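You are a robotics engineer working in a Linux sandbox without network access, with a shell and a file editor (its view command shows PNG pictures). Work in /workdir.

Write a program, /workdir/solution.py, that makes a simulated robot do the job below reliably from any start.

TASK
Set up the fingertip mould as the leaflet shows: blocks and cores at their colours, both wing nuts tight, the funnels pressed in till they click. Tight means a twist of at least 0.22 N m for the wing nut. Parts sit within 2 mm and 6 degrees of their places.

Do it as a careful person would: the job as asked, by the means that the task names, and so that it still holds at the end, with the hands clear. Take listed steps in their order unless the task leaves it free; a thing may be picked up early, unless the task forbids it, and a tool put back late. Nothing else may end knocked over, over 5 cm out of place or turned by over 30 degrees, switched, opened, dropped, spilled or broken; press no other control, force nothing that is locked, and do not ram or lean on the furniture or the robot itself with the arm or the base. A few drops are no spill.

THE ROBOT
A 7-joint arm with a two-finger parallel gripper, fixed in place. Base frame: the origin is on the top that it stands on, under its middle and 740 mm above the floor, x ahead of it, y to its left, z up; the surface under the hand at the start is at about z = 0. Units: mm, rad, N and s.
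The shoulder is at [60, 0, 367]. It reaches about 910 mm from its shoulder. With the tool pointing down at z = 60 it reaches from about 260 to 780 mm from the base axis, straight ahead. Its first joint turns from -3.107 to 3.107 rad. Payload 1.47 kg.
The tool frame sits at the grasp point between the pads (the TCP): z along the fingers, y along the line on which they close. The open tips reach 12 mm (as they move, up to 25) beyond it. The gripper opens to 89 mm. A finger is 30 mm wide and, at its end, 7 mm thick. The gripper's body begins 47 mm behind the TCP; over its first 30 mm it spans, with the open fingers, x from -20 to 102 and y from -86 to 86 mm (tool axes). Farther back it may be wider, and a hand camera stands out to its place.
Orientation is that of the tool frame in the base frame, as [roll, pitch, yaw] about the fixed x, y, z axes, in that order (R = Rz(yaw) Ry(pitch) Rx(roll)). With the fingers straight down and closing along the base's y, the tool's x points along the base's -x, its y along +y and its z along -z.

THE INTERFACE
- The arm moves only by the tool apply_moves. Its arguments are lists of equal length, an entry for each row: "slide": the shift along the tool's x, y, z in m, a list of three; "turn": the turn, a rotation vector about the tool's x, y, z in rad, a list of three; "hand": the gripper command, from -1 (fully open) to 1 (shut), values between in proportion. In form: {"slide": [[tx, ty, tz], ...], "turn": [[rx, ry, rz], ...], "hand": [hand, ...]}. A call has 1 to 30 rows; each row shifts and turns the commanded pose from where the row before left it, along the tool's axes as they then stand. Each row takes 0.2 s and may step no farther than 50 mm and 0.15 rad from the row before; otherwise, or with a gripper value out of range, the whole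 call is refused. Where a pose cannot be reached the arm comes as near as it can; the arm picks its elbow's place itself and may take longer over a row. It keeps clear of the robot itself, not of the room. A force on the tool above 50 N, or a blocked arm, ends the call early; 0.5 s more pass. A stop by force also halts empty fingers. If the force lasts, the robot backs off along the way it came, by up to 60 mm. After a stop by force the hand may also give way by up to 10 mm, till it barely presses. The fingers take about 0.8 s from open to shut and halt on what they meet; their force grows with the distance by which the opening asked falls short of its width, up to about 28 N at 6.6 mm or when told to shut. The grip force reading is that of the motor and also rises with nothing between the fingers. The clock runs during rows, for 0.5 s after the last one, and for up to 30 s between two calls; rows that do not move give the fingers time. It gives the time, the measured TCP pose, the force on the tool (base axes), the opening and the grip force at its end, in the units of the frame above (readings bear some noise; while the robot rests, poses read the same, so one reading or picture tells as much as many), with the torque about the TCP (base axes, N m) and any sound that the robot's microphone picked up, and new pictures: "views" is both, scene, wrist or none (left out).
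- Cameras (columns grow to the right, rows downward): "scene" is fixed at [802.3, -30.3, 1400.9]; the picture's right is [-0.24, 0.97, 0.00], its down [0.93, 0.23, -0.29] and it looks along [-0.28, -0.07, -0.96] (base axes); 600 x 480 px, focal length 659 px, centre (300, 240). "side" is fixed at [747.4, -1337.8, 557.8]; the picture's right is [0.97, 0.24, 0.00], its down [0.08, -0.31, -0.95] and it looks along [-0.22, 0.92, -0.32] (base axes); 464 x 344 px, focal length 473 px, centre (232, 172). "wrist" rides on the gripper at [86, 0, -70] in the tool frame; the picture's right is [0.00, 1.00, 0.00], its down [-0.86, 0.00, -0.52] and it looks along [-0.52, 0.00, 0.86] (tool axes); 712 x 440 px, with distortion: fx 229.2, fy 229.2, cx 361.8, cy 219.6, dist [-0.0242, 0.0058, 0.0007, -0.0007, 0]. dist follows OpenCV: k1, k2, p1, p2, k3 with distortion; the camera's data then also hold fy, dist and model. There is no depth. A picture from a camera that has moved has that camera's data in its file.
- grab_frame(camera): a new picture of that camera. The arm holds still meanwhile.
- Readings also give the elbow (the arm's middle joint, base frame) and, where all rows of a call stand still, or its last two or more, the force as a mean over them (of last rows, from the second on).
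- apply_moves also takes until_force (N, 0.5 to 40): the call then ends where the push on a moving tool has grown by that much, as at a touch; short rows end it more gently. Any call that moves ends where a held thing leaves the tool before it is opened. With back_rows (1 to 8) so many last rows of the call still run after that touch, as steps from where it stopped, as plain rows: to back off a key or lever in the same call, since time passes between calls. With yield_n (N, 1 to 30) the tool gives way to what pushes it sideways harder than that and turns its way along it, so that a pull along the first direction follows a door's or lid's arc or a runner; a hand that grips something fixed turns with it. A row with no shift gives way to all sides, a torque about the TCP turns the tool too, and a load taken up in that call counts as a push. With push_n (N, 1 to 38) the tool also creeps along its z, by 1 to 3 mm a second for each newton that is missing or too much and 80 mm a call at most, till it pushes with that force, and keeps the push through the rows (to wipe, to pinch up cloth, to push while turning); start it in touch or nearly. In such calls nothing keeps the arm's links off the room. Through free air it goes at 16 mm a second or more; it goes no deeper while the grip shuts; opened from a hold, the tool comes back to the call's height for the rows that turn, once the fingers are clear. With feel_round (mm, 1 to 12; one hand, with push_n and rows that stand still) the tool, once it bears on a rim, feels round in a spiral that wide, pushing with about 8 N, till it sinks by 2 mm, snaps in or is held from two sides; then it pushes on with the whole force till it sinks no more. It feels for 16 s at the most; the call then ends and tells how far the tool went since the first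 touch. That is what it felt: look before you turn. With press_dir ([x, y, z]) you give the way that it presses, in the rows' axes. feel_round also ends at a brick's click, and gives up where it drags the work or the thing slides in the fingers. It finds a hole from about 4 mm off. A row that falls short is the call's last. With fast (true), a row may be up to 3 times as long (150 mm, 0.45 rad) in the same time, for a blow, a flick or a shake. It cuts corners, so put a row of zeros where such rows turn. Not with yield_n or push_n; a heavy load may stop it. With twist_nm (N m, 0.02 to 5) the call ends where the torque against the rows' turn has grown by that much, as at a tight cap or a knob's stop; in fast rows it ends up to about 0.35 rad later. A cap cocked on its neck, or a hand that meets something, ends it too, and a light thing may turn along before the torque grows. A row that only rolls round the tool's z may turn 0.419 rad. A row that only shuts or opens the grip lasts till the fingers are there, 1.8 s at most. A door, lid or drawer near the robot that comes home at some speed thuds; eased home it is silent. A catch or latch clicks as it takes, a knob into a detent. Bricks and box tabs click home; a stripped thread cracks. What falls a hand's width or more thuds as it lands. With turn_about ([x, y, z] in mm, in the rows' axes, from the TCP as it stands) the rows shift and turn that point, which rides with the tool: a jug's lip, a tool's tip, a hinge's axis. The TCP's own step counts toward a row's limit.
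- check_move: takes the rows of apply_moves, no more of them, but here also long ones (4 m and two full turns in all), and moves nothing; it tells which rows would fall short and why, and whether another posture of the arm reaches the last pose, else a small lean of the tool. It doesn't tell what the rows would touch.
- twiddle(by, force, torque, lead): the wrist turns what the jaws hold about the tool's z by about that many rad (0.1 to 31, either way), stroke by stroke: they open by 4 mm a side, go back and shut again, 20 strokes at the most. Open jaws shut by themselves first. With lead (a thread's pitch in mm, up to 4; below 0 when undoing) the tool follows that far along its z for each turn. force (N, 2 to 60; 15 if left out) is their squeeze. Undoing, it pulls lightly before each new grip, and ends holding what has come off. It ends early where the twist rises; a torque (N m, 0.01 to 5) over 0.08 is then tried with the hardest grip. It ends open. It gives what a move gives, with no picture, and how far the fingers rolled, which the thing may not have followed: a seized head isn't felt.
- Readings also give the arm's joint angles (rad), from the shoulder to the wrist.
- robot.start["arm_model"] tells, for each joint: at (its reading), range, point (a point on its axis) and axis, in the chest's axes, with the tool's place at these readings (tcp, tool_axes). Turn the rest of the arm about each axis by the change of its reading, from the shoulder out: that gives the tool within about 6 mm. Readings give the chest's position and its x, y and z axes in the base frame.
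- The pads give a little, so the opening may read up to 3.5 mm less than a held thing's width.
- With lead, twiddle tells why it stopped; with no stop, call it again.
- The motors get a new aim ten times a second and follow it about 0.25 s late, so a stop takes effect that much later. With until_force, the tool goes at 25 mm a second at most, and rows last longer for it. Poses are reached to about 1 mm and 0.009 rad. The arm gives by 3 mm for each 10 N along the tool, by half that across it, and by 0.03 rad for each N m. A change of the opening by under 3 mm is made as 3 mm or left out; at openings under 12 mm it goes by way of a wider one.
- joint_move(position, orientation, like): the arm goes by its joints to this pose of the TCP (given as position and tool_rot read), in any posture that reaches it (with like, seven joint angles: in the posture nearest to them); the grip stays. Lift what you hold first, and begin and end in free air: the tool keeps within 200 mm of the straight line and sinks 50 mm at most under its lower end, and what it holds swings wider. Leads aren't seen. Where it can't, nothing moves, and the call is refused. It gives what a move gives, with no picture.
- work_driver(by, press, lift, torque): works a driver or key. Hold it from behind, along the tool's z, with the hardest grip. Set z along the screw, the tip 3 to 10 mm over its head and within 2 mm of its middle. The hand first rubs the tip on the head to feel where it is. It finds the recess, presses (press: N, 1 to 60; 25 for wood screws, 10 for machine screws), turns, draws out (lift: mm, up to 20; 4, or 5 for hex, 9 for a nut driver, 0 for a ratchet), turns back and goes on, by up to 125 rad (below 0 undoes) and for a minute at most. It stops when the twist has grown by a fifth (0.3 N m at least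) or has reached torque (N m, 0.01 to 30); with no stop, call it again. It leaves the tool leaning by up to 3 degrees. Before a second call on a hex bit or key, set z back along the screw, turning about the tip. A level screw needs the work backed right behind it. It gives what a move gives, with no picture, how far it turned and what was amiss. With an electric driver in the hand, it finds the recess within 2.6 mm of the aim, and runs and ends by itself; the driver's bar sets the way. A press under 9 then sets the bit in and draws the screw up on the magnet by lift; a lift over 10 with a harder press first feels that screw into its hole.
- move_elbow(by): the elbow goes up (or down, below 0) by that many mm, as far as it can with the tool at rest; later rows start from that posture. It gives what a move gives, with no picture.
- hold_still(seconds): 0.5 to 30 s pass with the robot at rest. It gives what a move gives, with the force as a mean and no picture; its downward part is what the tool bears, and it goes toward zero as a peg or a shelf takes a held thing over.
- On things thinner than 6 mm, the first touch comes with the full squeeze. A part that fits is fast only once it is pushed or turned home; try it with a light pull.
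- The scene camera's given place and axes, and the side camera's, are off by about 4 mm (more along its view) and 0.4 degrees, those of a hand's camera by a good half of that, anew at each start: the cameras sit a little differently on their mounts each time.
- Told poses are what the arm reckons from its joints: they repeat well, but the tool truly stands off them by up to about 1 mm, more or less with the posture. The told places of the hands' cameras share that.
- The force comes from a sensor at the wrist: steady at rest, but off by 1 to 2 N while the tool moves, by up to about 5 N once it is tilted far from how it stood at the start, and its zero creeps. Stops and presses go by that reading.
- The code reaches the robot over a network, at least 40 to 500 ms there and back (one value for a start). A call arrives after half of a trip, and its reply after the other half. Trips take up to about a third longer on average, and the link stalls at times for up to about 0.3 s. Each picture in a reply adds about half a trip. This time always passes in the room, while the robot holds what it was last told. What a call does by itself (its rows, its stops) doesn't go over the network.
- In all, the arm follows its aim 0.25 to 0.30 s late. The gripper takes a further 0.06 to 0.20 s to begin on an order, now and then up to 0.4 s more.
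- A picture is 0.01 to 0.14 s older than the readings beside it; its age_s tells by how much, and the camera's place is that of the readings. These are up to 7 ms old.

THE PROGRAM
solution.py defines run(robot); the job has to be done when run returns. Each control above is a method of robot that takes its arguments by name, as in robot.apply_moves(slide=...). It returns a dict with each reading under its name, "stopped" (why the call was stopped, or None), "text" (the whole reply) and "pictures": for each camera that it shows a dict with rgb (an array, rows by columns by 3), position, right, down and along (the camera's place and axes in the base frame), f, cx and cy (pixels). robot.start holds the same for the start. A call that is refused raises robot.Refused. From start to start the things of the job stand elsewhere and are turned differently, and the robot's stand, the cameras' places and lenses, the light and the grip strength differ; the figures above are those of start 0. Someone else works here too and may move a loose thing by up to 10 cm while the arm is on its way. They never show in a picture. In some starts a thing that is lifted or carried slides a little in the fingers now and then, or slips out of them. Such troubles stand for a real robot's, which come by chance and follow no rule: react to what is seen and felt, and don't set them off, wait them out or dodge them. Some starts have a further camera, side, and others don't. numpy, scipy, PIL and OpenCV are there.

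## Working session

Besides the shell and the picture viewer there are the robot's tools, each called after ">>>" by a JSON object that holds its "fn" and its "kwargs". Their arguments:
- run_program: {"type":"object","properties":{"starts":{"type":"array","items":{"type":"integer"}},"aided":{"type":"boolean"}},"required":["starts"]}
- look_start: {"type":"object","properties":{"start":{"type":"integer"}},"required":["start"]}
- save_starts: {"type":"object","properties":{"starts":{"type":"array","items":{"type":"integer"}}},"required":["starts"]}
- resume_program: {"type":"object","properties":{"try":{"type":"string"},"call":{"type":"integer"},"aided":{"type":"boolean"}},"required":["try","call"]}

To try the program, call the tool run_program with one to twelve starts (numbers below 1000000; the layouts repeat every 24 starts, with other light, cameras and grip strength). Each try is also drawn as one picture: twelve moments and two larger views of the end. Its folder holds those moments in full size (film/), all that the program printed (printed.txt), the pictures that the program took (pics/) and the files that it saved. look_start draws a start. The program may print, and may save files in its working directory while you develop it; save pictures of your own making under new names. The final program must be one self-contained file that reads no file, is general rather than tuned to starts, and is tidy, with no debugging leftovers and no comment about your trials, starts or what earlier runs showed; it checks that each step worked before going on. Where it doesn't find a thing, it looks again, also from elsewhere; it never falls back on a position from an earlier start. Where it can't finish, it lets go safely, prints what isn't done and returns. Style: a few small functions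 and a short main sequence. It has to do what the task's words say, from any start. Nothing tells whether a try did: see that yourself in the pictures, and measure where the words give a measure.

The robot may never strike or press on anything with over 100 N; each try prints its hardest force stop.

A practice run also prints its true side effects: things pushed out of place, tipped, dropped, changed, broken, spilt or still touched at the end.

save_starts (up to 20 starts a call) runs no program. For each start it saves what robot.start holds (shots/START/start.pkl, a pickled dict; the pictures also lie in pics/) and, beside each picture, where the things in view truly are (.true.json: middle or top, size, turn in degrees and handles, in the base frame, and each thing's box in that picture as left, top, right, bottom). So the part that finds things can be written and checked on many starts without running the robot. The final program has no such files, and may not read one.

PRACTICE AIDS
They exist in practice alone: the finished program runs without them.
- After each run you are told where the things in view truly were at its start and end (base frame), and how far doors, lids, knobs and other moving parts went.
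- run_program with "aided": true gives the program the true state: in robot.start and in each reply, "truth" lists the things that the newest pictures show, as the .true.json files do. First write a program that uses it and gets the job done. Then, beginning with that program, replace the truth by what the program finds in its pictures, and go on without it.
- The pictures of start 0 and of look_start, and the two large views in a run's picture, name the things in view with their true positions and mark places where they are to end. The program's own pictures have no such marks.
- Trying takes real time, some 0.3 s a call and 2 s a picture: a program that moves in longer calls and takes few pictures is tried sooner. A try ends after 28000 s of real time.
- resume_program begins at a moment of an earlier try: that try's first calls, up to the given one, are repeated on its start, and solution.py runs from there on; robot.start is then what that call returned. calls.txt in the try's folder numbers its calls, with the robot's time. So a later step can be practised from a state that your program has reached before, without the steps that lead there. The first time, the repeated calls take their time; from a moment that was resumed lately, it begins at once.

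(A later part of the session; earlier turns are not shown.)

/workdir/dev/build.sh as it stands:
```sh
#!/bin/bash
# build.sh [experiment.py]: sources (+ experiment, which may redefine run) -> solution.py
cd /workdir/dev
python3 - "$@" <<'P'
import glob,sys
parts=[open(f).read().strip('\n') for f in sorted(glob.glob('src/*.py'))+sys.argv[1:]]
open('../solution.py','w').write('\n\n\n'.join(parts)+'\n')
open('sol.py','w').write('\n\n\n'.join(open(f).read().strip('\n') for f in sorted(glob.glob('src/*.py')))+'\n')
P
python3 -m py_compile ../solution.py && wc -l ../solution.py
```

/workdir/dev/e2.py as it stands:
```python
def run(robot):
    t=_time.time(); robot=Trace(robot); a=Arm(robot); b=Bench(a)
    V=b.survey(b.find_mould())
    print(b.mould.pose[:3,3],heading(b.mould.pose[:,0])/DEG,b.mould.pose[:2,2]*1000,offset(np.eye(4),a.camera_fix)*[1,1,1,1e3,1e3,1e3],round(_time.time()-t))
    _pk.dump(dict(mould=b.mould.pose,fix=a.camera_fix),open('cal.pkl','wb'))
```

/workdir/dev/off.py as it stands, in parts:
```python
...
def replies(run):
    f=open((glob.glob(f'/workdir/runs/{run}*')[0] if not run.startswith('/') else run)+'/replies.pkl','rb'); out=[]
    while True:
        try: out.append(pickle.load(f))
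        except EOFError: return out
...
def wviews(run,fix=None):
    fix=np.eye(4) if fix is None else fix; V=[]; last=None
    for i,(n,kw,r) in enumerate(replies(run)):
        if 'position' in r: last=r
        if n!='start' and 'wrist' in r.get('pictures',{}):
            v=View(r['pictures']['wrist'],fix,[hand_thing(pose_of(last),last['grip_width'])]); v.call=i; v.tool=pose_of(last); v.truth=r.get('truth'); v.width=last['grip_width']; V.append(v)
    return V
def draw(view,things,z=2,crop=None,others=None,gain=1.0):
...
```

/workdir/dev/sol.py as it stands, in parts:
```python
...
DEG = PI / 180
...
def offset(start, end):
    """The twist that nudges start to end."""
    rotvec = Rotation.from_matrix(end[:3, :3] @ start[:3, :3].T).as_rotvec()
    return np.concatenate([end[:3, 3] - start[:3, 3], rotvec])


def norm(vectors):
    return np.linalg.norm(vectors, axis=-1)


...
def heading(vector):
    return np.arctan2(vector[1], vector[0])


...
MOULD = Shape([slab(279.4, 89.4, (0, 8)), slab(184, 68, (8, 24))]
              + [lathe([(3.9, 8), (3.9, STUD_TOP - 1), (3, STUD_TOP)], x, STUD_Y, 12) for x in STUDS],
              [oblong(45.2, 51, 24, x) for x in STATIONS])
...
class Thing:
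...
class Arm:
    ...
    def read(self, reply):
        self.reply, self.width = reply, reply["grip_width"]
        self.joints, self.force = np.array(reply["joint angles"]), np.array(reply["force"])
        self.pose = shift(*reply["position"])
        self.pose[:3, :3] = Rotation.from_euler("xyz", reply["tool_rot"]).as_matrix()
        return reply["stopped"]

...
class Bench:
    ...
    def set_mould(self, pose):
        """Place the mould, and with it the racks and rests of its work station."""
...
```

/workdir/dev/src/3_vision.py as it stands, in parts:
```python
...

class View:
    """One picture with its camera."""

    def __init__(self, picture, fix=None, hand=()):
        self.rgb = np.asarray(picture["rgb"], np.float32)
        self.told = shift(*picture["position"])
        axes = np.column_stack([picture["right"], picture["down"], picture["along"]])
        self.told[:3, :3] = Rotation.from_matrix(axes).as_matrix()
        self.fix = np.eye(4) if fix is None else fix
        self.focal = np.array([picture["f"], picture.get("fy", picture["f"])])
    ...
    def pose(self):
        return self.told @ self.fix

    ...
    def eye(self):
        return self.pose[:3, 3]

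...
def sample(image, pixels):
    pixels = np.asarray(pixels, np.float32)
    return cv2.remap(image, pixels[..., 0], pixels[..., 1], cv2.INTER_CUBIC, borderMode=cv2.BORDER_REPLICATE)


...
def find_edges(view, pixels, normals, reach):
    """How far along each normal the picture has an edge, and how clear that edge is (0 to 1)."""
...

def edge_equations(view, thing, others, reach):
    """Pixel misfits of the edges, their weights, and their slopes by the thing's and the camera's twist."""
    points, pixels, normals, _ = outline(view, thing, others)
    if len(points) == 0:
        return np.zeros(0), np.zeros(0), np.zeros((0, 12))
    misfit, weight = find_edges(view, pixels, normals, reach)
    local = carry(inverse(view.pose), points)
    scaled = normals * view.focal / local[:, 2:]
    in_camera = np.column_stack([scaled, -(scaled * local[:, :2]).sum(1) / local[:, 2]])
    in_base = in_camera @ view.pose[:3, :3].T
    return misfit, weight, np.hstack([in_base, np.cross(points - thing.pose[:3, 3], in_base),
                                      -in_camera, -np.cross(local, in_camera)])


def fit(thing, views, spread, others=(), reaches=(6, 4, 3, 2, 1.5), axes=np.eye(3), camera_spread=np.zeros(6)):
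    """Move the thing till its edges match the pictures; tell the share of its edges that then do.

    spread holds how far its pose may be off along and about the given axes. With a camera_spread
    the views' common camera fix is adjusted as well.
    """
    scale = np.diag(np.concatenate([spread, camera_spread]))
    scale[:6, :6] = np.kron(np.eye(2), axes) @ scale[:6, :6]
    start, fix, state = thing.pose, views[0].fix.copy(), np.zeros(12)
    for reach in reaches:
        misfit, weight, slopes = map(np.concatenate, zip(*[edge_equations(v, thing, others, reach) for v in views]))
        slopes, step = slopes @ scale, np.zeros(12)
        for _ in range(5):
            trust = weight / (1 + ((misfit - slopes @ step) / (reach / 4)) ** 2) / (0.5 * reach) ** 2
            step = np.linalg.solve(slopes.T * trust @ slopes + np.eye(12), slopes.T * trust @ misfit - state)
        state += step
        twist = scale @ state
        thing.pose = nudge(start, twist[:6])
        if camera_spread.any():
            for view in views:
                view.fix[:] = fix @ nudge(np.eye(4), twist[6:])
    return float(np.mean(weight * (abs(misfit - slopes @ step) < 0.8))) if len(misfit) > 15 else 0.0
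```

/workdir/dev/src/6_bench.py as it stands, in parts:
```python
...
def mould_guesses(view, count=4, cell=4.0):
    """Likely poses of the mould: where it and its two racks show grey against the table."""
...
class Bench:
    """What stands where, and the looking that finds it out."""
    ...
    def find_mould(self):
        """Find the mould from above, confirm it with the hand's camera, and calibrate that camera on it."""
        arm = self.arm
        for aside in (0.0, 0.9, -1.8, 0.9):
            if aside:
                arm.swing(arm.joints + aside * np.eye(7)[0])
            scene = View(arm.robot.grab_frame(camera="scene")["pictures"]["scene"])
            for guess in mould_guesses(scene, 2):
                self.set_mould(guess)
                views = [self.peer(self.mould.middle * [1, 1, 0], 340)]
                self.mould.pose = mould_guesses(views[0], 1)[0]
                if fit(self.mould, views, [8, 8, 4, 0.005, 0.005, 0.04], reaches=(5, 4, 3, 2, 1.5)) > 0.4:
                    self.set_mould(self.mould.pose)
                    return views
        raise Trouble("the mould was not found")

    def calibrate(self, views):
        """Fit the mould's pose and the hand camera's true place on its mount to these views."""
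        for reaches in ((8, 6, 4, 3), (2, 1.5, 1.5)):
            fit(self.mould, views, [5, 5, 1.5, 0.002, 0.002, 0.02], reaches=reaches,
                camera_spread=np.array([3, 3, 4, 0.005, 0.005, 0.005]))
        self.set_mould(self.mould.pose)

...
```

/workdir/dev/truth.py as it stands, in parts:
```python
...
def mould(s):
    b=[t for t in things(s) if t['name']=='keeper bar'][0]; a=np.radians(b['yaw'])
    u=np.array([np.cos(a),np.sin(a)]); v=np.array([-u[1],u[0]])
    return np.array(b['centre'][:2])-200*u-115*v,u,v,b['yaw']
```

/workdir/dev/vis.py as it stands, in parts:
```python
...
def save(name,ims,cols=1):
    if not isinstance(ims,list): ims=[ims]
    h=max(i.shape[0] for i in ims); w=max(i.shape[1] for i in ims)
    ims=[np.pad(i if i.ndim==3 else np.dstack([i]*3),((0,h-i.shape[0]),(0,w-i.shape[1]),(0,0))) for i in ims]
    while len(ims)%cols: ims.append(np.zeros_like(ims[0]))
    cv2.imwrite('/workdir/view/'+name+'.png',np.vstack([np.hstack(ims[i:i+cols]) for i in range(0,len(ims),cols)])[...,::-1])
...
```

>>> {"fn": "run_program", "kwargs": {"starts": [12,13,14,15,16,17,18,19,20,21,22,23], "aided": true}}

```text
start 12: the program ran to its end; ended at 38 s after 21 calls; force stops 0; side effects: none; picture: runs/010_start12/film.png
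truly, at the start (base frame, mm): cavity block middle [216.0, 366.0, 18.0], turned -90.0 degrees; finger core middle [198.0, 159.0, 21.0], turned 150.0 degrees; cavity block middle [187.0, 459.0, 18.0], turned -92.0 degrees; finger core middle [487.0, 421.0, 21.0], turned 130.0 degrees; cavity block middle [146.0, 234.0, 18.0], turned -163.0 degrees; finger core middle [245.0, 267.0, 21.0], turned -131.0 degrees; core plate middle [425.0, 280.0, 16.0], turned -90.0 degrees; keeper bar middle [425.0, -120.0, 17.0], turned -90.0 degrees; wing nut middle [201.0, -176.0, 9.0], turned 76.0 degrees; wing nut middle [229.0, -264.0, 9.0], turned 20.0 degrees; pouring funnel middle [363.0, -184.0, 11.0], turned -23.0 degrees; pouring funnel middle [248.0, -131.0, 11.0], turned -166.0 degrees; pouring funnel middle [504.0, -217.0, 11.0], turned -44.0 degrees; leaflet middle [578.0, 109.0, 133.0], turned -88.0 degrees
truly, at the end (base frame, mm): cavity block middle [216.0, 366.0, 18.0], turned -90.0 degrees; finger core middle [198.0, 159.0, 21.0], turned 150.0 degrees; cavity block middle [187.0, 459.0, 18.0], turned -92.0 degrees; finger core middle [487.0, 421.0, 21.0], turned 130.0 degrees; cavity block middle [146.0, 234.0, 18.0], turned -163.0 degrees; finger core middle [245.0, 267.0, 21.0], turned -131.0 degrees; core plate middle [425.0, 280.0, 16.0], turned -90.0 degrees; keeper bar middle [425.0, -120.0, 17.0], turned -90.0 degrees; wing nut middle [201.0, -176.0, 9.0], turned 76.0 degrees; wing nut middle [229.0, -264.0, 9.0], turned 20.0 degrees; pouring funnel middle [363.0, -184.0, 11.0], turned -23.0 degrees; pouring funnel middle [248.0, -131.0, 11.0], turned -166.0 degrees; pouring funnel middle [504.0, -217.0, 11.0], turned -44.0 degrees
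[3.08854956e+02 7.95116574e+01 2.02223175e-01] -90.02624705351766 [-2.30155356 -0.17485235] [-0.27076013  1.23932242  1.60217538  0.95087589  0.43037778  1.29310504] 29

start 13: the program ran to its end; ended at 33 s after 20 calls; force stops 0; side effects: none; picture: runs/010_start13/film.png
truly, at the start (base frame, mm): cavity block middle [746.0, -175.0, 18.0], turned 68.0 degrees; finger core middle [413.0, -181.0, 21.0], turned -67.0 degrees; cavity block middle [797.0, -287.0, 18.0], turned 151.0 degrees; finger core middle [736.0, -340.0, 25.0], turned -78.0 degrees; cavity block middle [686.0, 16.0, 18.0], turned -80.0 degrees; finger core middle [661.0, -279.0, 25.0], turned 135.0 degrees; core plate middle [534.0, -286.0, 16.0], turned 135.0 degrees; keeper bar middle [251.0, -3.0, 17.0], turned 135.0 degrees; wing nut middle [551.0, 212.0, 9.0], turned -77.0 degrees; wing nut middle [322.0, 158.0, 9.0], turned -8.0 degrees; pouring funnel middle [329.0, 42.0, 11.0], turned -58.0 degrees; pouring funnel middle [265.0, 117.0, 36.0], turned 135.0 degrees; pouring funnel middle [283.0, 281.0, 11.0], turned 90.0 degrees; leaflet middle [291.0, -248.0, 133.0], turned 133.0 degrees
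truly, at the end (base frame, mm): cavity block middle [746.0, -175.0, 18.0], turned 68.0 degrees; finger core middle [413.0, -181.0, 21.0], turned -67.0 degrees; cavity block middle [797.0, -287.0, 18.0], turned 151.0 degrees; finger core middle [736.0, -340.0, 25.0], turned -78.0 degrees; cavity block middle [686.0, 16.0, 18.0], turned -80.0 degrees; finger core middle [661.0, -279.0, 25.0], turned 135.0 degrees; core plate middle [534.0, -286.0, 16.0], turned 135.0 degrees; keeper bar middle [251.0, -3.0, 17.0], turned 135.0 degrees; wing nut middle [551.0, 212.0, 9.0], turned -77.0 degrees; wing nut middle [322.0, 158.0, 9.0], turned -8.0 degrees; pouring funnel middle [329.0, 42.0, 11.0], turned -58.0 degrees; pouring funnel middle [265.0, 117.0, 36.0], turned 135.0 degrees; pouring funnel middle [283.0, 281.0, 11.0], turned 90.0 degrees
[473.03274422 -62.95552399  -0.6516352 ] 135.5988211143267 [ 2.75616088 -7.47856372] [  1.43796025   1.19060733  -3.97861657   4.14771022  -0.54532043
 -11.59496528] 28

start 14: the program ran to its end; ended at 33 s after 20 calls; force stops 0; side effects: none; picture: runs/010_start14/film.png
truly, at the start (base frame, mm): cavity block middle [218.0, 12.0, 18.0], turned -29.0 degrees; finger core middle [410.0, 102.0, 21.0], turned 39.0 degrees; cavity block middle [177.0, 130.0, 18.0], turned 122.0 degrees; finger core middle [249.0, 287.0, 21.0], turned -179.0 degrees; cavity block middle [310.0, 53.0, 18.0], turned 174.0 degrees; finger core middle [352.0, 156.0, 21.0], turned -15.0 degrees; core plate middle [456.0, 145.0, 16.0], turned -45.0 degrees; keeper bar middle [739.0, -138.0, 17.0], turned -45.0 degrees; wing nut middle [534.0, -258.0, 9.0], turned 116.0 degrees; wing nut middle [610.0, -388.0, 9.0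], turned 176.0 degrees; pouring funnel middle [694.0, -160.0, 11.0], turned 97.0 degrees; pouring funnel middle [725.0, -193.0, 11.0], turned 176.0 degrees; pouring funnel middle [686.0, -325.0, 11.0], turned 41.0 degrees; leaflet middle [704.0, 100.0, 133.0], turned -44.0 degrees
truly, at the end (base frame, mm): cavity block middle [218.0, 12.0, 18.0], turned -29.0 degrees; finger core middle [410.0, 102.0, 21.0], turned 39.0 degrees; cavity block middle [177.0, 130.0, 18.0], turned 122.0 degrees; finger core middle [249.0, 287.0, 21.0], turned -179.0 degrees; cavity block middle [310.0, 53.0, 18.0], turned 174.0 degrees; finger core middle [352.0, 156.0, 21.0], turned -15.0 degrees; core plate middle [456.0, 145.0, 16.0], turned -45.0 degrees; keeper bar middle [739.0, -138.0, 17.0], turned -45.0 degrees; wing nut middle [534.0, -258.0, 9.0], turned 116.0 degrees; wing nut middle [610.0, -388.0, 9.0], turned 176.0 degrees; pouring funnel middle [694.0, -160.0, 11.0], turned 97.0 degrees; pouring funnel middle [725.0, -193.0, 11.0], turned 176.0 degrees; pouring funnel middle [686.0, -325.0, 11.0], turned 41.0 degrees; leaflet middle [704.0, 100.0, 133.0], turned -44.0 degrees
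[515.41639515 -78.07990479  -1.01327547] -44.855205848480985 [ 1.81960346 -1.12779759] [ 2.00991664  0.1797048   5.67283572  3.68102915 -0.75553773  0.79296434] 30

start 15: the program ran to its end; ended at 49 s after 25 calls; force stops 0; side effects: none; picture: runs/010_start15/film.png
truly, at the start (base frame, mm): cavity block middle [81.0, -192.0, 18.0], turned -95.0 degrees; finger core middle [306.0, -122.0, 21.0], turned 16.0 degrees; cavity block middle [171.0, -10.0, 18.0], turned 152.0 degrees; finger core middle [374.0, -12.0, 21.0], turned 68.0 degrees; cavity block middle [176.0, -182.0, 18.0], turned -105.0 degrees; finger core middle [256.0, -66.0, 21.0], turned 176.0 degrees; core plate middle [375.0, -170.0, 16.0], turned -90.0 degrees; keeper bar middle [375.0, -570.0, 17.0], turned -90.0 degrees; wing nut middle [79.0, -496.0, 9.0], turned 17.0 degrees; wing nut middle [158.0, -551.0, 11.0], turned -95.0 degrees; pouring funnel middle [309.0, -492.0, 15.0], turned 36.0 degrees; pouring funnel middle [101.0, -618.0, 11.0], turned -165.0 degrees; pouring funnel middle [183.0, -639.0, 11.0], turned -142.0 degrees; leaflet middle [524.0, -366.0, 133.0], turned -92.0 degrees
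truly, at the end (base frame, mm): cavity block middle [81.0, -192.0, 18.0], turned -95.0 degrees; finger core middle [306.0, -122.0, 21.0], turned 16.0 degrees; cavity block middle [171.0, -10.0, 18.0], turned 152.0 degrees; finger core middle [374.0, -12.0, 21.0], turned 68.0 degrees; cavity block middle [176.0, -182.0, 18.0], turned -105.0 degrees; finger core middle [256.0, -66.0, 21.0], turned 176.0 degrees; core plate middle [375.0, -170.0, 16.0], turned -90.0 degrees; keeper bar middle [375.0, -570.0, 17.0], turned -90.0 degrees; wing nut middle [79.0, -496.0, 9.0], turned 17.0 degrees; wing nut middle [158.0, -551.0, 11.0], turned -95.0 degrees; pouring funnel middle [309.0, -492.0, 15.0], turned 36.0 degrees; pouring funnel middle [101.0, -618.0, 11.0], turned -165.0 degrees; pouring funnel middle [183.0, -639.0, 11.0], turned -142.0 degrees
[ 259.3697996  -368.22777933   -0.60971808] -89.98491039376891 [1.65766784 0.24652418] [-0.9886252   1.66919407 -1.2340139  -1.624173    1.66256387 -1.60352466] 36

start 16: the program ran to its end; ended at 29 s after 19 calls; force stops 0; side effects: none; picture: runs/010_start16/film.png
truly, at the start (base frame, mm): cavity block middle [266.0, 34.0, 18.0], turned -169.0 degrees; finger core middle [436.0, 86.0, 21.0], turned -31.0 degrees; cavity block middle [192.0, 102.0, 18.0], turned -59.0 degrees; finger core middle [285.0, 182.0, 25.0], turned -45.0 degrees; cavity block middle [334.0, -69.0, 18.0], turned 111.0 degrees; finger core middle [392.0, 68.0, 25.0], turned 50.0 degrees; core plate middle [456.0, 145.0, 16.0], turned -45.0 degrees; keeper bar middle [739.0, -138.0, 17.0], turned -45.0 degrees; wing nut middle [615.0, -195.0, 8.0], turned 108.0 degrees; wing nut middle [503.0, -253.0, 9.0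], turned 43.0 degrees; pouring funnel middle [687.0, -174.0, 11.0], turned -109.0 degrees; pouring funnel middle [725.0, -258.0, 36.0], turned -45.0 degrees; pouring funnel middle [773.0, -272.0, 11.0], turned -163.0 degrees
truly, at the end (base frame, mm): cavity block middle [266.0, 34.0, 18.0], turned -169.0 degrees; finger core middle [436.0, 86.0, 21.0], turned -31.0 degrees; cavity block middle [192.0, 102.0, 18.0], turned -59.0 degrees; finger core middle [285.0, 182.0, 25.0], turned -45.0 degrees; cavity block middle [334.0, -69.0, 18.0], turned 111.0 degrees; finger core middle [392.0, 68.0, 25.0], turned 50.0 degrees; core plate middle [456.0, 145.0, 16.0], turned -45.0 degrees; keeper bar middle [739.0, -138.0, 17.0], turned -45.0 degrees; wing nut middle [615.0, -195.0, 8.0], turned 108.0 degrees; wing nut middle [503.0, -253.0, 9.0], turned 43.0 degrees; pouring funnel middle [687.0, -174.0, 11.0], turned -109.0 degrees; pouring funnel middle [725.0, -258.0, 36.0], turned -45.0 degrees; pouring funnel middle [773.0, -272.0, 11.0], turned -163.0 degrees; leaflet middle [713.0, 108.0, 133.0], turned -44.0 degrees
[514.48652418 -77.73636434  -0.7000482 ] -44.746823654920654 [2.6897227  0.01742416] [-0.51298043  1.0119085   1.86051158  3.82036595 -1.21547731  1.12467348] 29

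start 17: the program ran to its end; ended at 35 s after 19 calls; force stops 0; side effects: none; picture: runs/010_start17/film.png
truly, at the start (base frame, mm): cavity block middle [276.0, 39.0, 18.0], turned 164.0 degrees; finger core middle [343.0, 15.0, 21.0], turned 173.0 degrees; cavity block middle [212.0, -9.0, 18.0], turned -56.0 degrees; finger core middle [399.0, 312.0, 21.0], turned 91.0 degrees; cavity block middle [391.0, -89.0, 18.0], turned -170.0 degrees; finger core middle [329.0, 138.0, 25.0], turned -45.0 degrees; core plate middle [461.0, 143.0, 16.0], turned -43.0 degrees; keeper bar middle [739.0, -138.0, 17.0], turned -45.0 degrees; wing nut middle [570.0, -318.0, 9.0], turned 113.0 degrees; wing nut middle [577.0, -485.0, 9.0], turned -12.0 degrees; pouring funnel middle [682.0, -254.0, 19.0], turned -120.0 degrees; pouring funnel middle [697.0, -316.0, 11.0], turned -121.0 degrees; pouring funnel middle [634.0, -359.0, 11.0], turned 51.0 degrees
truly, at the end (base frame, mm): cavity block middle [276.0, 39.0, 18.0], turned 164.0 degrees; finger core middle [343.0, 15.0, 21.0], turned 173.0 degrees; cavity block middle [212.0, -9.0, 18.0], turned -56.0 degrees; finger core middle [399.0, 312.0, 21.0], turned 91.0 degrees; cavity block middle [391.0, -89.0, 18.0], turned -170.0 degrees; finger core middle [329.0, 138.0, 25.0], turned -45.0 degrees; core plate middle [461.0, 143.0, 16.0], turned -43.0 degrees; keeper bar middle [739.0, -138.0, 17.0], turned -45.0 degrees; wing nut middle [570.0, -318.0, 9.0], turned 113.0 degrees; wing nut middle [577.0, -485.0, 9.0], turned -12.0 degrees; pouring funnel middle [682.0, -254.0, 19.0], turned -120.0 degrees; pouring funnel middle [697.0, -316.0, 11.0], turned -121.0 degrees; pouring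 funnel middle [634.0, -359.0, 11.0], turned 51.0 degrees; leaflet middle [696.0, 118.0, 133.0], turned -46.0 degrees
[ 5.16682494e+02 -7.68217148e+01 -3.78420249e-01] -45.016006367099926 [-0.45192068  1.55725468] [ 1.71182705 -0.6790886  -3.2634831   1.03914568 -6.28155401  2.38153224] 29

start 18: the program ran to its end; ended at 32 s after 19 calls; force stops 0; side effects: none; picture: runs/010_start18/film.png
truly, at the start (base frame, mm): cavity block middle [720.0, -184.0, 18.0], turned -145.0 degrees; finger core middle [591.0, -241.0, 21.0], turned -30.0 degrees; cavity block middle [764.0, -271.0, 18.0], turned -118.0 degrees; finger core middle [651.0, -438.0, 21.0], turned -154.0 degrees; cavity block middle [664.0, -32.0, 18.0], turned 51.0 degrees; finger core middle [668.0, -335.0, 21.0], turned 177.0 degrees; core plate middle [534.0, -286.0, 16.0], turned 135.0 degrees; keeper bar middle [251.0, -3.0, 17.0], turned 135.0 degrees; wing nut middle [513.0, 101.0, 9.0], turned 171.0 degrees; wing nut middle [400.0, 285.0, 9.0], turned -106.0 degrees; pouring funnel middle [421.0, 125.0, 11.0], turned 140.0 degrees; pouring funnel middle [289.0, 164.0, 11.0], turned 45.0 degrees; pouring funnel middle [247.0, 261.0, 11.0], turned 22.0 degrees; leaflet middle [314.0, -290.0, 133.0], turned 135.0 degrees; leaflet middle [77.0, -461.0, 133.0], turned -45.0 degrees
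truly, at the end (base frame, mm): cavity block middle [720.0, -184.0, 18.0], turned -145.0 degrees; finger core middle [591.0, -241.0, 21.0], turned -30.0 degrees; cavity block middle [764.0, -271.0, 18.0], turned -118.0 degrees; finger core middle [651.0, -438.0, 21.0], turned -154.0 degrees; cavity block middle [664.0, -32.0, 18.0], turned 51.0 degrees; finger core middle [668.0, -335.0, 21.0], turned 177.0 degrees; core plate middle [534.0, -286.0, 16.0], turned 135.0 degrees; keeper bar middle [251.0, -3.0, 17.0], turned 135.0 degrees; wing nut middle [513.0, 101.0, 9.0], turned 171.0 degrees; wing nut middle [400.0, 285.0, 9.0], turned -106.0 degrees; pouring funnel middle [421.0, 125.0, 11.0], turned 140.0 degrees; pouring funnel middle [289.0, 164.0, 11.0], turned 45.0 degrees; pouring funnel middle [247.0, 261.0, 11.0], turned 22.0 degrees
[481.28388896 -69.78535359   0.52482591] 135.06678065573462 [-1.58066626  0.59332973] [-0.31156411 -1.55219895 -0.53476752 -7.10544891 -0.10389861 -2.00651419] 28

start 19: the program ran to its end; ended at 33 s after 20 calls; force stops 0; side effects: none; picture: runs/010_start19/film.png
truly, at the start (base frame, mm): cavity block middle [307.0, 52.0, 18.0], turned -152.0 degrees; finger core middle [380.0, 106.0, 21.0], turned -125.0 degrees; cavity block middle [200.0, 58.0, 18.0], turned 102.0 degrees; finger core middle [278.0, 233.0, 21.0], turned -144.0 degrees; cavity block middle [324.0, -104.0, 18.0], turned -95.0 degrees; finger core middle [339.0, 173.0, 21.0], turned 35.0 degrees; core plate middle [421.0, 180.0, 16.0], turned -45.0 degrees; keeper bar middle [704.0, -103.0, 17.0], turned -45.0 degrees; wing nut middle [373.0, -160.0, 9.0], turned 84.0 degrees; wing nut middle [566.0, -329.0, 9.0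], turned -73.0 degrees; pouring funnel middle [674.0, -134.0, 11.0], turned 27.0 degrees; pouring funnel middle [684.0, -262.0, 11.0], turned -110.0 degrees; pouring funnel middle [646.0, -358.0, 11.0], turned -127.0 degrees
truly, at the end (base frame, mm): cavity block middle [307.0, 52.0, 18.0], turned -152.0 degrees; finger core middle [380.0, 106.0, 21.0], turned -125.0 degrees; cavity block middle [200.0, 58.0, 18.0], turned 102.0 degrees; finger core middle [278.0, 233.0, 21.0], turned -144.0 degrees; cavity block middle [324.0, -104.0, 18.0], turned -95.0 degrees; finger core middle [339.0, 173.0, 21.0], turned 35.0 degrees; core plate middle [421.0, 180.0, 16.0], turned -45.0 degrees; keeper bar middle [704.0, -103.0, 17.0], turned -45.0 degrees; wing nut middle [373.0, -160.0, 9.0], turned 84.0 degrees; wing nut middle [566.0, -329.0, 9.0], turned -73.0 degrees; pouring funnel middle [674.0, -134.0, 11.0], turned 27.0 degrees; pouring funnel middle [684.0, -262.0, 11.0], turned -110.0 degrees; pouring funnel middle [646.0, -358.0, 11.0], turned -127.0 degrees
[480.7969745  -41.15650817  -0.55012749] -45.00849983561935 [ 0.43127498 -0.18277975] [-1.81523975 -0.11233124 -1.27291079  1.10783631  0.0357615  -1.57436055] 28

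start 20: the program ran to its end; ended at 40 s after 21 calls; force stops 0; side effects: none; picture: runs/010_start20/film.png
truly, at the start (base frame, mm): cavity block middle [162.0, 274.0, 18.0], turned -96.0 degrees; finger core middle [231.0, 209.0, 21.0], turned 60.0 degrees; cavity block middle [247.0, 461.0, 18.0], turned -84.0 degrees; finger core middle [490.0, 357.0, 21.0], turned -19.0 degrees; cavity block middle [159.0, 136.0, 18.0], turned 13.0 degrees; finger core middle [368.0, 365.0, 7.0], turned -93.0 degrees; core plate middle [425.0, 280.0, 16.0], turned -90.0 degrees; keeper bar middle [425.0, -120.0, 17.0], turned -90.0 degrees; wing nut middle [188.0, -86.0, 9.0], turned -98.0 degrees; wing nut middle [224.0, -219.0, 9.0], turned 168.0 degrees; pouring funnel middle [370.0, -116.0, 11.0], turned -10.0 degrees; pouring funnel middle [304.0, -156.0, 19.0], turned 174.0 degrees; pouring funnel middle [361.0, -326.0, 11.0], turned -116.0 degrees; leaflet middle [576.0, 81.0, 133.0], turned -91.0 degrees
truly, at the end (base frame, mm): cavity block middle [162.0, 274.0, 18.0], turned -96.0 degrees; finger core middle [231.0, 209.0, 21.0], turned 60.0 degrees; cavity block middle [247.0, 461.0, 18.0], turned -84.0 degrees; finger core middle [490.0, 357.0, 21.0], turned -19.0 degrees; cavity block middle [159.0, 136.0, 18.0], turned 13.0 degrees; finger core middle [368.0, 365.0, 7.0], turned -93.0 degrees; core plate middle [425.0, 280.0, 16.0], turned -90.0 degrees; keeper bar middle [425.0, -120.0, 17.0], turned -90.0 degrees; wing nut middle [188.0, -86.0, 9.0], turned -98.0 degrees; wing nut middle [224.0, -219.0, 9.0], turned 168.0 degrees; pouring funnel middle [370.0, -116.0, 11.0], turned -10.0 degrees; pouring funnel middle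 [304.0, -156.0, 19.0], turned 174.0 degrees; pouring funnel middle [361.0, -326.0, 11.0], turned -116.0 degrees
[ 3.09286495e+02  8.00441535e+01 -1.36205021e-01] -90.08440299672046 [-2.41587639  2.00849465] [ 0.77122858  3.63547392 -2.01978728 -0.99224987 -1.80312029  5.66740067] 34

start 21: the program ran to its end; ended at 36 s after 20 calls; force stops 0; side effects: none; picture: runs/010_start21/film.png
truly, at the start (base frame, mm): cavity block middle [749.0, -7.0, 18.0], turned 146.0 degrees; finger core middle [632.0, -160.0, 21.0], turned -24.0 degrees; cavity block middle [806.0, -171.0, 18.0], turned 106.0 degrees; finger core middle [697.0, -383.0, 21.0], turned 119.0 degrees; cavity block middle [627.0, -10.0, 18.0], turned -154.0 degrees; finger core middle [661.0, -279.0, 25.0], turned 135.0 degrees; core plate middle [534.0, -286.0, 16.0], turned 135.0 degrees; keeper bar middle [251.0, -3.0, 17.0], turned 135.0 degrees; wing nut middle [439.0, 271.0, 9.0], turned 37.0 degrees; wing nut middle [353.0, 203.0, 9.0], turned 134.0 degrees; pouring funnel middle [364.0, 87.0, 11.0], turned -16.0 degrees; pouring funnel middle [217.0, 102.0, 11.0], turned -24.0 degrees; pouring funnel middle [290.0, 211.0, 11.0], turned 87.0 degrees; leaflet middle [322.0, -288.0, 133.0], turned 136.0 degrees
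truly, at the end (base frame, mm): cavity block middle [749.0, -7.0, 18.0], turned 146.0 degrees; finger core middle [632.0, -160.0, 21.0], turned -24.0 degrees; cavity block middle [806.0, -171.0, 18.0], turned 106.0 degrees; finger core middle [697.0, -383.0, 21.0], turned 119.0 degrees; cavity block middle [627.0, -10.0, 18.0], turned -154.0 degrees; finger core middle [661.0, -279.0, 25.0], turned 135.0 degrees; core plate middle [534.0, -286.0, 16.0], turned 135.0 degrees; keeper bar middle [251.0, -3.0, 17.0], turned 135.0 degrees; wing nut middle [439.0, 271.0, 9.0], turned 37.0 degrees; wing nut middle [353.0, 203.0, 9.0], turned 134.0 degrees; pouring funnel middle [364.0, 87.0, 11.0], turned -16.0 degrees; pouring funnel middle [217.0, 102.0, 11.0], turned -24.0 degrees; pouring funnel middle [290.0, 211.0, 11.0], turned 87.0 degrees
[472.56569896 -62.40212166  -0.72229107] 135.00839044539683 [2.31692269 1.24324131] [-0.68386651  0.29105402 -0.34568046  0.09833128 -2.37318107  0.31749025] 32

start 22: the program ran to its end; ended at 34 s after 20 calls; force stops 0; side effects: none; picture: runs/010_start22/film.png
truly, at the start (base frame, mm): cavity block middle [439.0, 235.0, 18.0], turned -139.0 degrees; finger core middle [553.0, 90.0, 21.0], turned 110.0 degrees; cavity block middle [670.0, 303.0, 18.0], turned -147.0 degrees; finger core middle [762.0, 23.0, 21.0], turned 148.0 degrees; cavity block middle [375.0, 110.0, 18.0], turned 143.0 degrees; finger core middle [627.0, 109.0, 12.0], turned -83.0 degrees; core plate middle [640.0, 39.0, 16.0], turned -135.0 degrees; keeper bar middle [357.0, -244.0, 17.0], turned -135.0 degrees; wing nut middle [293.0, 11.0, 9.0], turned 33.0 degrees; wing nut middle [215.0, -340.0, 9.0], turned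 99.0 degrees; pouring funnel middle [331.0, -151.0, 11.0], turned -4.0 degrees; pouring funnel middle [237.0, -230.0, 36.0], turned -135.0 degrees; pouring funnel middle [351.0, -323.0, 11.0], turned 103.0 degrees; leaflet middle [593.0, -219.0, 133.0], turned -136.0 degrees
truly, at the end (base frame, mm): cavity block middle [439.0, 235.0, 18.0], turned -139.0 degrees; finger core middle [553.0, 90.0, 21.0], turned 110.0 degrees; cavity block middle [670.0, 303.0, 18.0], turned -147.0 degrees; finger core middle [762.0, 23.0, 21.0], turned 148.0 degrees; cavity block middle [375.0, 110.0, 18.0], turned 143.0 degrees; finger core middle [627.0, 109.0, 12.0], turned -83.0 degrees; core plate middle [640.0, 39.0, 16.0], turned -135.0 degrees; keeper bar middle [357.0, -244.0, 17.0], turned -135.0 degrees; wing nut middle [293.0, 11.0, 9.0], turned 33.0 degrees; wing nut middle [215.0, -340.0, 9.0], turned 99.0 degrees; pouring funnel middle [331.0, -151.0, 11.0], turned -4.0 degrees; pouring funnel middle [237.0, -230.0, 36.0], turned -135.0 degrees; pouring funnel middle [351.0, -323.0, 11.0], turned 103.0 degrees
[415.78043175 -21.77574107  -0.4578211 ] -134.98453691976687 [ 0.36386357 -0.36899353] [-0.74255133  0.80854798 -0.29719344 -0.277989    1.96397032 -2.79723572] 30

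start 23: the program ran to its end; ended at 32 s after 19 calls; force stops 0; side effects: none; picture: runs/010_start23/film.png
truly, at the start (base frame, mm): cavity block middle [292.0, 37.0, 18.0], turned -79.0 degrees; finger core middle [382.0, 11.0, 21.0], turned -115.0 degrees; cavity block middle [246.0, 119.0, 18.0], turned 144.0 degrees; finger core middle [285.0, 182.0, 25.0], turned -45.0 degrees; cavity block middle [350.0, -123.0, 18.0], turned -79.0 degrees; finger core middle [361.0, 67.0, 21.0], turned 66.0 degrees; core plate middle [456.0, 145.0, 16.0], turned -45.0 degrees; keeper bar middle [739.0, -138.0, 17.0], turned -45.0 degrees; wing nut middle [491.0, -253.0, 9.0], turned 37.0 degrees; wing nut middle [667.0, -426.0, 9.0], turned -92.0 degrees; pouring funnel middle [724.0, -207.0, 11.0], turned -6.0 degrees; pouring funnel middle [630.0, -295.0, 11.0], turned -168.0 degrees; pouring funnel middle [726.0, -288.0, 20.0], turned -169.0 degrees; leaflet middle [732.0, 79.0, 133.0], turned -47.0 degrees
truly, at the end (base frame, mm): cavity block middle [292.0, 37.0, 18.0], turned -79.0 degrees; finger core middle [382.0, 11.0, 21.0], turned -115.0 degrees; cavity block middle [246.0, 119.0, 18.0], turned 144.0 degrees; finger core middle [285.0, 182.0, 25.0], turned -45.0 degrees; cavity block middle [350.0, -123.0, 18.0], turned -79.0 degrees; finger core middle [361.0, 67.0, 21.0], turned 66.0 degrees; core plate middle [456.0, 145.0, 16.0], turned -45.0 degrees; keeper bar middle [739.0, -138.0, 17.0], turned -45.0 degrees; wing nut middle [491.0, -253.0, 9.0], turned 37.0 degrees; wing nut middle [667.0, -426.0, 9.0], turned -92.0 degrees; pouring funnel middle [724.0, -207.0, 11.0], turned -6.0 degrees; pouring funnel middle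 [630.0, -295.0, 11.0], turned -168.0 degrees; pouring funnel middle [726.0, -288.0, 20.0], turned -169.0 degrees; leaflet middle [732.0, 79.0, 133.0], turned -47.0 degrees
[ 5.15902041e+02 -7.69481946e+01 -1.99364344e-01] -45.00102761003323 [-2.13575489  0.70769693] [ 1.33800665  1.53948369  1.19175783  5.140486   -1.65605193  4.13324788] 28
```

```bash
cd /workdir/dev
cat > t1.py <<'E'
from off import *
cal=pickle.load(open(glob.glob('/workdir/runs/009_start9')[0]+'/cal.pkl','rb'))
V=wviews('009_start9',cal['fix'].copy())
m=Thing('mould',MOULD,cal['mould'])
vis.save('a',[draw(v,[m],2,crop=(m.middle,130)) for v in V[0:6]],3)
E
python3 t1.py
```

```text
(no output)
```

View /workdir/view/a.png

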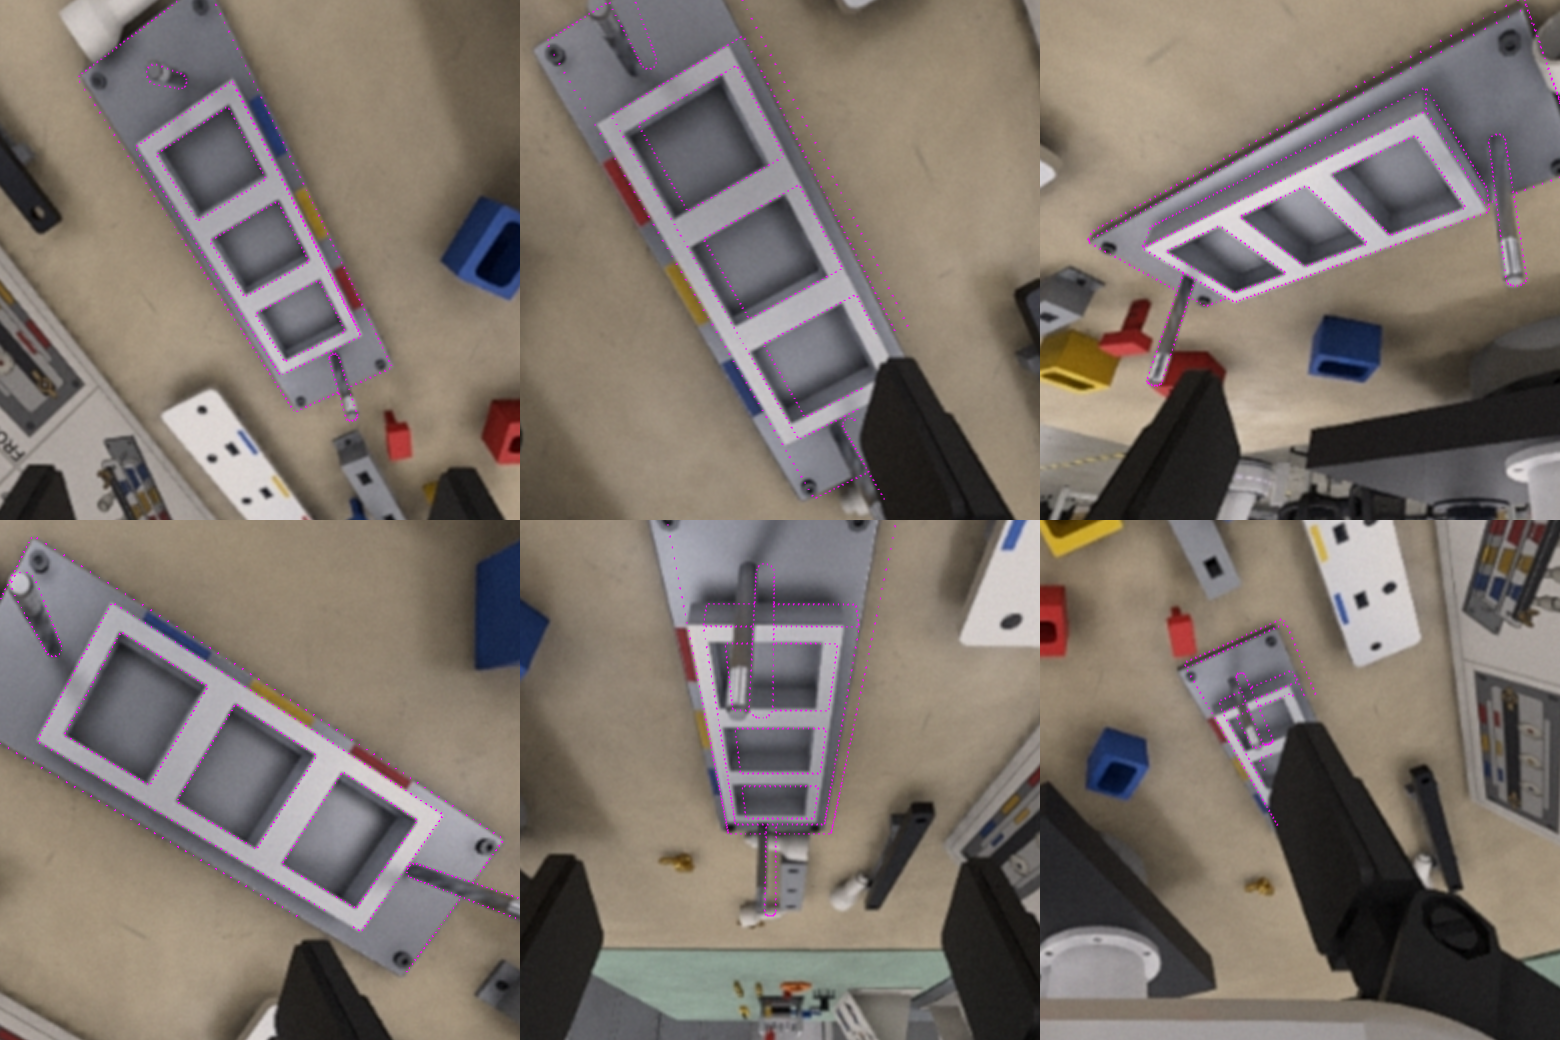

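```bash
cd /workdir/dev; python3 - <<'E'
s=open('src/3_vision.py').read()
s=s.replace('''def edge_equations(view, thing, others, reach):''','''def find_drift(view, pixels, normals, reach):
    """The common shift of the pixels, up to reach, that brings most of them onto edges of the picture."""
    steps = np.arange(-reach, reach + 0.5)
    drifts = np.array(list(product(steps, steps)))
    spots, normals = pixels[::1 + len(pixels) // 150, None] + drifts, normals[::1 + len(pixels) // 150, None]
    change = norm(sample(view.rgb, spots + normals) - sample(view.rgb, spots - normals))
    return drifts[(np.tanh(change / 50).mean(0) * (1 - 0.1 * (norm(drifts) / reach) ** 2)).argmax()]


def edge_equations(view, thing, others, reach):''')
s=s.replace('''    misfit, weight = find_edges(view, pixels, normals, reach)
    local =''','''    drift = find_drift(view, pixels, normals, reach) if reach > FINE_REACH else np.zeros(2)
    misfit, weight = find_edges(view, pixels + drift, normals, min(reach, FINE_REACH))
    misfit += normals @ drift
    local =''')
s=s.replace('''class View:
    """One picture''','''FINE_REACH = 4


class View:
    """One picture''')
s=s.replace('''        for _ in range(5):
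            trust = weight / (1 + ((misfit - slopes @ step) / (reach / 4)) ** 2) / (0.5 * reach) ** 2
''','''        for noise in np.linspace(reach, min(reach, FINE_REACH), 5):
            trust = weight / (1 + ((misfit - slopes @ step) / (noise / 4)) ** 2) / (0.5 * noise) ** 2
''')
s=s.replace("reaches=(6, 4, 3, 2, 1.5), axes","reaches=(8, 4, 3, 2, 1.5), axes")
open('src/3_vision.py','w').write(s)
s=open('src/6_bench.py').read()
s=s.replace("for reaches in ((8, 6, 4, 3), (2, 1.5, 1.5)):","for reaches in ((18, 8, 4, 3), (2, 1.5, 1.5)):")
s=s.replace("reaches=(5, 4, 3, 2, 1.5)) > 0.4",") > 0.4").replace("0.04], ) > 0.4","0.04]) > 0.4")
open('src/6_bench.py','w').write(s)
E
./build.sh trace.py e2.py; cat > t1.py <<'E'
from off import *
import time
out={}
for s in range(24):
    run=f'0{"09" if s<12 else "10"}_start{s}'; run='/workdir/runs/'+run
    V=wviews(run); t=time.time()
    b=Bench(None); b.mould.pose=mould_guesses(V[0],1)[0]
    q0=fit(b.mould,V[:1],[8, 8, 4, 0.005, 0.005, 0.04])
    b.calibrate(V[:5]); b.calibrate(V)
    q=[fit(Thing('m',MOULD,b.mould.pose),[v],np.zeros(6),reaches=(1.5,)) for v in V]
    o,u,v,yaw=truth.mould(s)
    print(s,round(q0,2),np.round(q,1),(b.mould.pose[:3,3]-[*o,0]).round(1),round(heading(b.mould.pose[:,0])/DEG-yaw,2),(b.mould.pose[:2,2]*1000).round(0),(offset(np.eye(4),V[0].fix)*[1,1,1,1e3,1e3,1e3]).round(1),round(time.time()-t,1))
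    out[s]=dict(mould=b.mould.pose,fix=V[0].fix,run=run)
pickle.dump(out,open('cals.pkl','wb'))
E
python3 t1.py
```

```text
738 ../solution.py
0 0.89 [0.9 0.8 1.  0.9 0.8 1.  0.9 1.  0. ] [-0.7 -1.4 -0.9] -0.08 [1. 1.] [-1.1 -0.2  4.4  3.2 -4.4  2.6] 1.4
1 0.95 [0.9 0.5 0.9 0.9 0.8 0.9 0.9 0.7 0.9] [-0.1 -2.1 -1.3] -0.0 [1. 3.] [ 0.5 -1.7  0.9 -0.4 -5.1  1.1] 1.4
2 0.94 [0.9 0.9 0.9 0.9 1.  0.9 0.9 0.9 0. ] [-0.6 -0.8 -0.5] -0.01 [1. 2.] [ 0.2  0.3 -1.9 -0.1 -2.2 -0.3] 1.4
3 0.85 [0.8 0.9 0.9 0.9 0.9 0.9 0.7 0.9 0.8] [ 0.1  0.  -0.2] -0.02 [ 2. -3.] [ 0.8  2.  -0.2  0.3  2.5  4. ] 1.5
4 0.87 [0.9 0.9 0.9 0.9 0.9 0.9 0.9 0.9 0.9] [ 1.3 -0.9 -0.8] 0.0 [-0.  0.] [-1.3  0.  -5.3 -1.3  4.9 -0.6] 1.5
5 0.86 [0.9 0.7 1.  0.9 1.  0.9 0.8 0.5 0.9] [-1.3  0.2 -0. ] -0.01 [-2. -0.] [0.6 0.2 4.6 0.3 0.5 3.3] 1.6
6 0.91 [0.9 0.9 0.9 0.9 1.  0.9 0.9 0.9 0. ] [-1.2 -0.9 -0.7] -0.13 [0. 0.] [-0.1  2.6 -1.2  2.4  0.5  3.1] 1.5
7 0.8 [0.8 0.9 0.9 0.9 0.9 0.8 0.9 0.9 0.8] [-0.   1.5 -0.5] 0.01 [ 1. -0.] [-2.3  0.3  2.7 -0.1 -0.1  2.2] 1.5
8 0.87 [0.9 1.  0.9 1.  0.9 0.9 0.9 0.  1. ] [-1.3  1.4 -0.5] 0.09 [ 1. -1.] [ 0.5  2.6  1.1  6.3  3.7 -0. ] 1.4
9 0.94 [0.9 0.9 0.9 0.9 0.9 0.9 1.  0.8 0.9] [ 1.5 -0.2 -0.7] 0.0 [-6. -0.] [ 1.9 -1.5 -0.5  0.   3.2 -6.5] 1.3
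10 0.88 [0.9 0.9 0.9 0.9 0.9 0.9 0.9 1.  0.9] [-2.  -0.2 -0.5] 0.06 [2. 1.] [-2.6  0.1  1.4  2.9  1.2  1.5] 1.4
11 0.96 [1.  0.9 0.9 0.9 0.9 0.8 1.  0.9 0.9] [ 1.5 -1.8 -1.1] -0.04 [-2.  4.] [ 0.6  2.5 -0.1  5.3 -2.3 -0.3] 1.4
12 0.84 [0.8 0.9 0.9 0.9 0.9 0.9 0.9 0.  1. ] [-1.1 -0.5  0.2] -0.03 [-2. -0.] [-0.3  1.2  1.6  1.   0.4  1.3] 1.4
13 0.84 [0.7 0.7 0.8 0.9 0.9 0.9 0.8 0.9 0.9] [-1.4 -2.4 -0.2] -0.08 [-1.  2.] [-1.  -0.8 -4.9  1.9  0.8  1.9] 1.4
14 0.93 [0.9 0.9 0.9 0.9 1.  1.  0.9 0.9 0. ] [-0.8 -0.2 -1. ] 0.15 [ 2. -1.] [ 2.   0.2  5.7  3.7 -0.8  0.8] 1.3
15 0.81 [0.8 0.9 0.9 0.9 0.9 0.9 1.  0.9 0.9] [-0.6  1.8 -0.6] 0.02 [2. 0.] [-1.   1.7 -1.2 -1.6  1.7 -1.6] 1.4
16 0.91 [0.9 0.9 0.9 0.9 1.  0.9 0.9 0.9 0. ] [-1.8  0.2 -0.7] 0.25 [3. 0.] [-0.5  1.   1.9  3.8 -1.2  1.1] 1.4
17 0.79 [0.8 0.9 0.9 0.9 1.  1.  0.9 0.9 0.2] [ 0.4  1.1 -0.4] -0.02 [-0.  2.] [ 1.7 -0.7 -3.3  1.  -6.3  2.4] 1.3
18 0.93 [0.9 0.9 0.9 0.9 0.9 0.9 0.9 0.9 1. ] [ 1.7 -1.1 -0.7] -0.03 [-1.  1.] [ 0.6 -1.2  1.9 -2.2 -3.6 -1.7] 1.4
19 0.88 [0.9 1.  0.9 0.9 0.9 1.  0.9 1.  0.9] [-0.5  1.7 -0.5] -0.01 [ 0. -0.] [-1.8 -0.1 -1.3  1.1  0.  -1.6] 1.4
20 0.83 [0.8 0.9 0.9 0.9 0.9 0.9 0.8 0.  1. ] [-0.7  0.  -0.1] -0.08 [-2.  2.] [ 0.8  3.6 -2.  -1.  -1.8  5.7] 1.4
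21 0.94 [0.9 0.9 1.  0.9 0.9 0.8 1.  0.  0.9] [-1.2  0.7 -0.7] 0.01 [2. 1.] [-0.7  0.3 -0.3  0.1 -2.4  0.3] 1.3
22 0.9 [0.9 0.9 0.9 0.9 0.9 0.9 0.  0.8 0.9] [-1.3 -0.5 -0.5] 0.02 [ 0. -0.] [-0.7  0.8 -0.3 -0.3  2.  -2.8] 1.3
23 0.95 [1.  0.9 0.9 0.9 1.  0.9 0.9 1.  0. ] [-0.4  0.9 -0.2] -0.0 [-2.  1.] [ 1.3  1.5  1.2  5.2 -1.7  4.1] 1.3
```

```bash
cd /workdir/dev; cat >> off.py <<'E'
def survey(s):
    c=pickle.load(open('/workdir/dev/cals.pkl','rb'))[s]; V=wviews(c['run'],c['fix']); b=Bench(None); b.set_mould(c['mould']); return b,V
def maskim(v):
    im=np.full(v.rgb.shape,110,np.uint8)
    for k,c in dict(table=(150,130,90),grey=(0,160,120),white=(255,255,255),black=(0,0,0),red=(255,0,0),yellow=(255,255,0),blue=(0,0,255)).items():
        if k in v.masks: im[v.masks[k]>0]=c
    return im
E
cat > t1.py <<'E'
from off import *
ims=[]
for s,i in ((0,7),(9,7),(15,8),(20,6)):
    b,V=survey(s); ims+=[V[i].rgb.astype(np.uint8),maskim(V[i])]
vis.save('a',ims,2)
E
python3 t1.py
```

```text
(no output)
```

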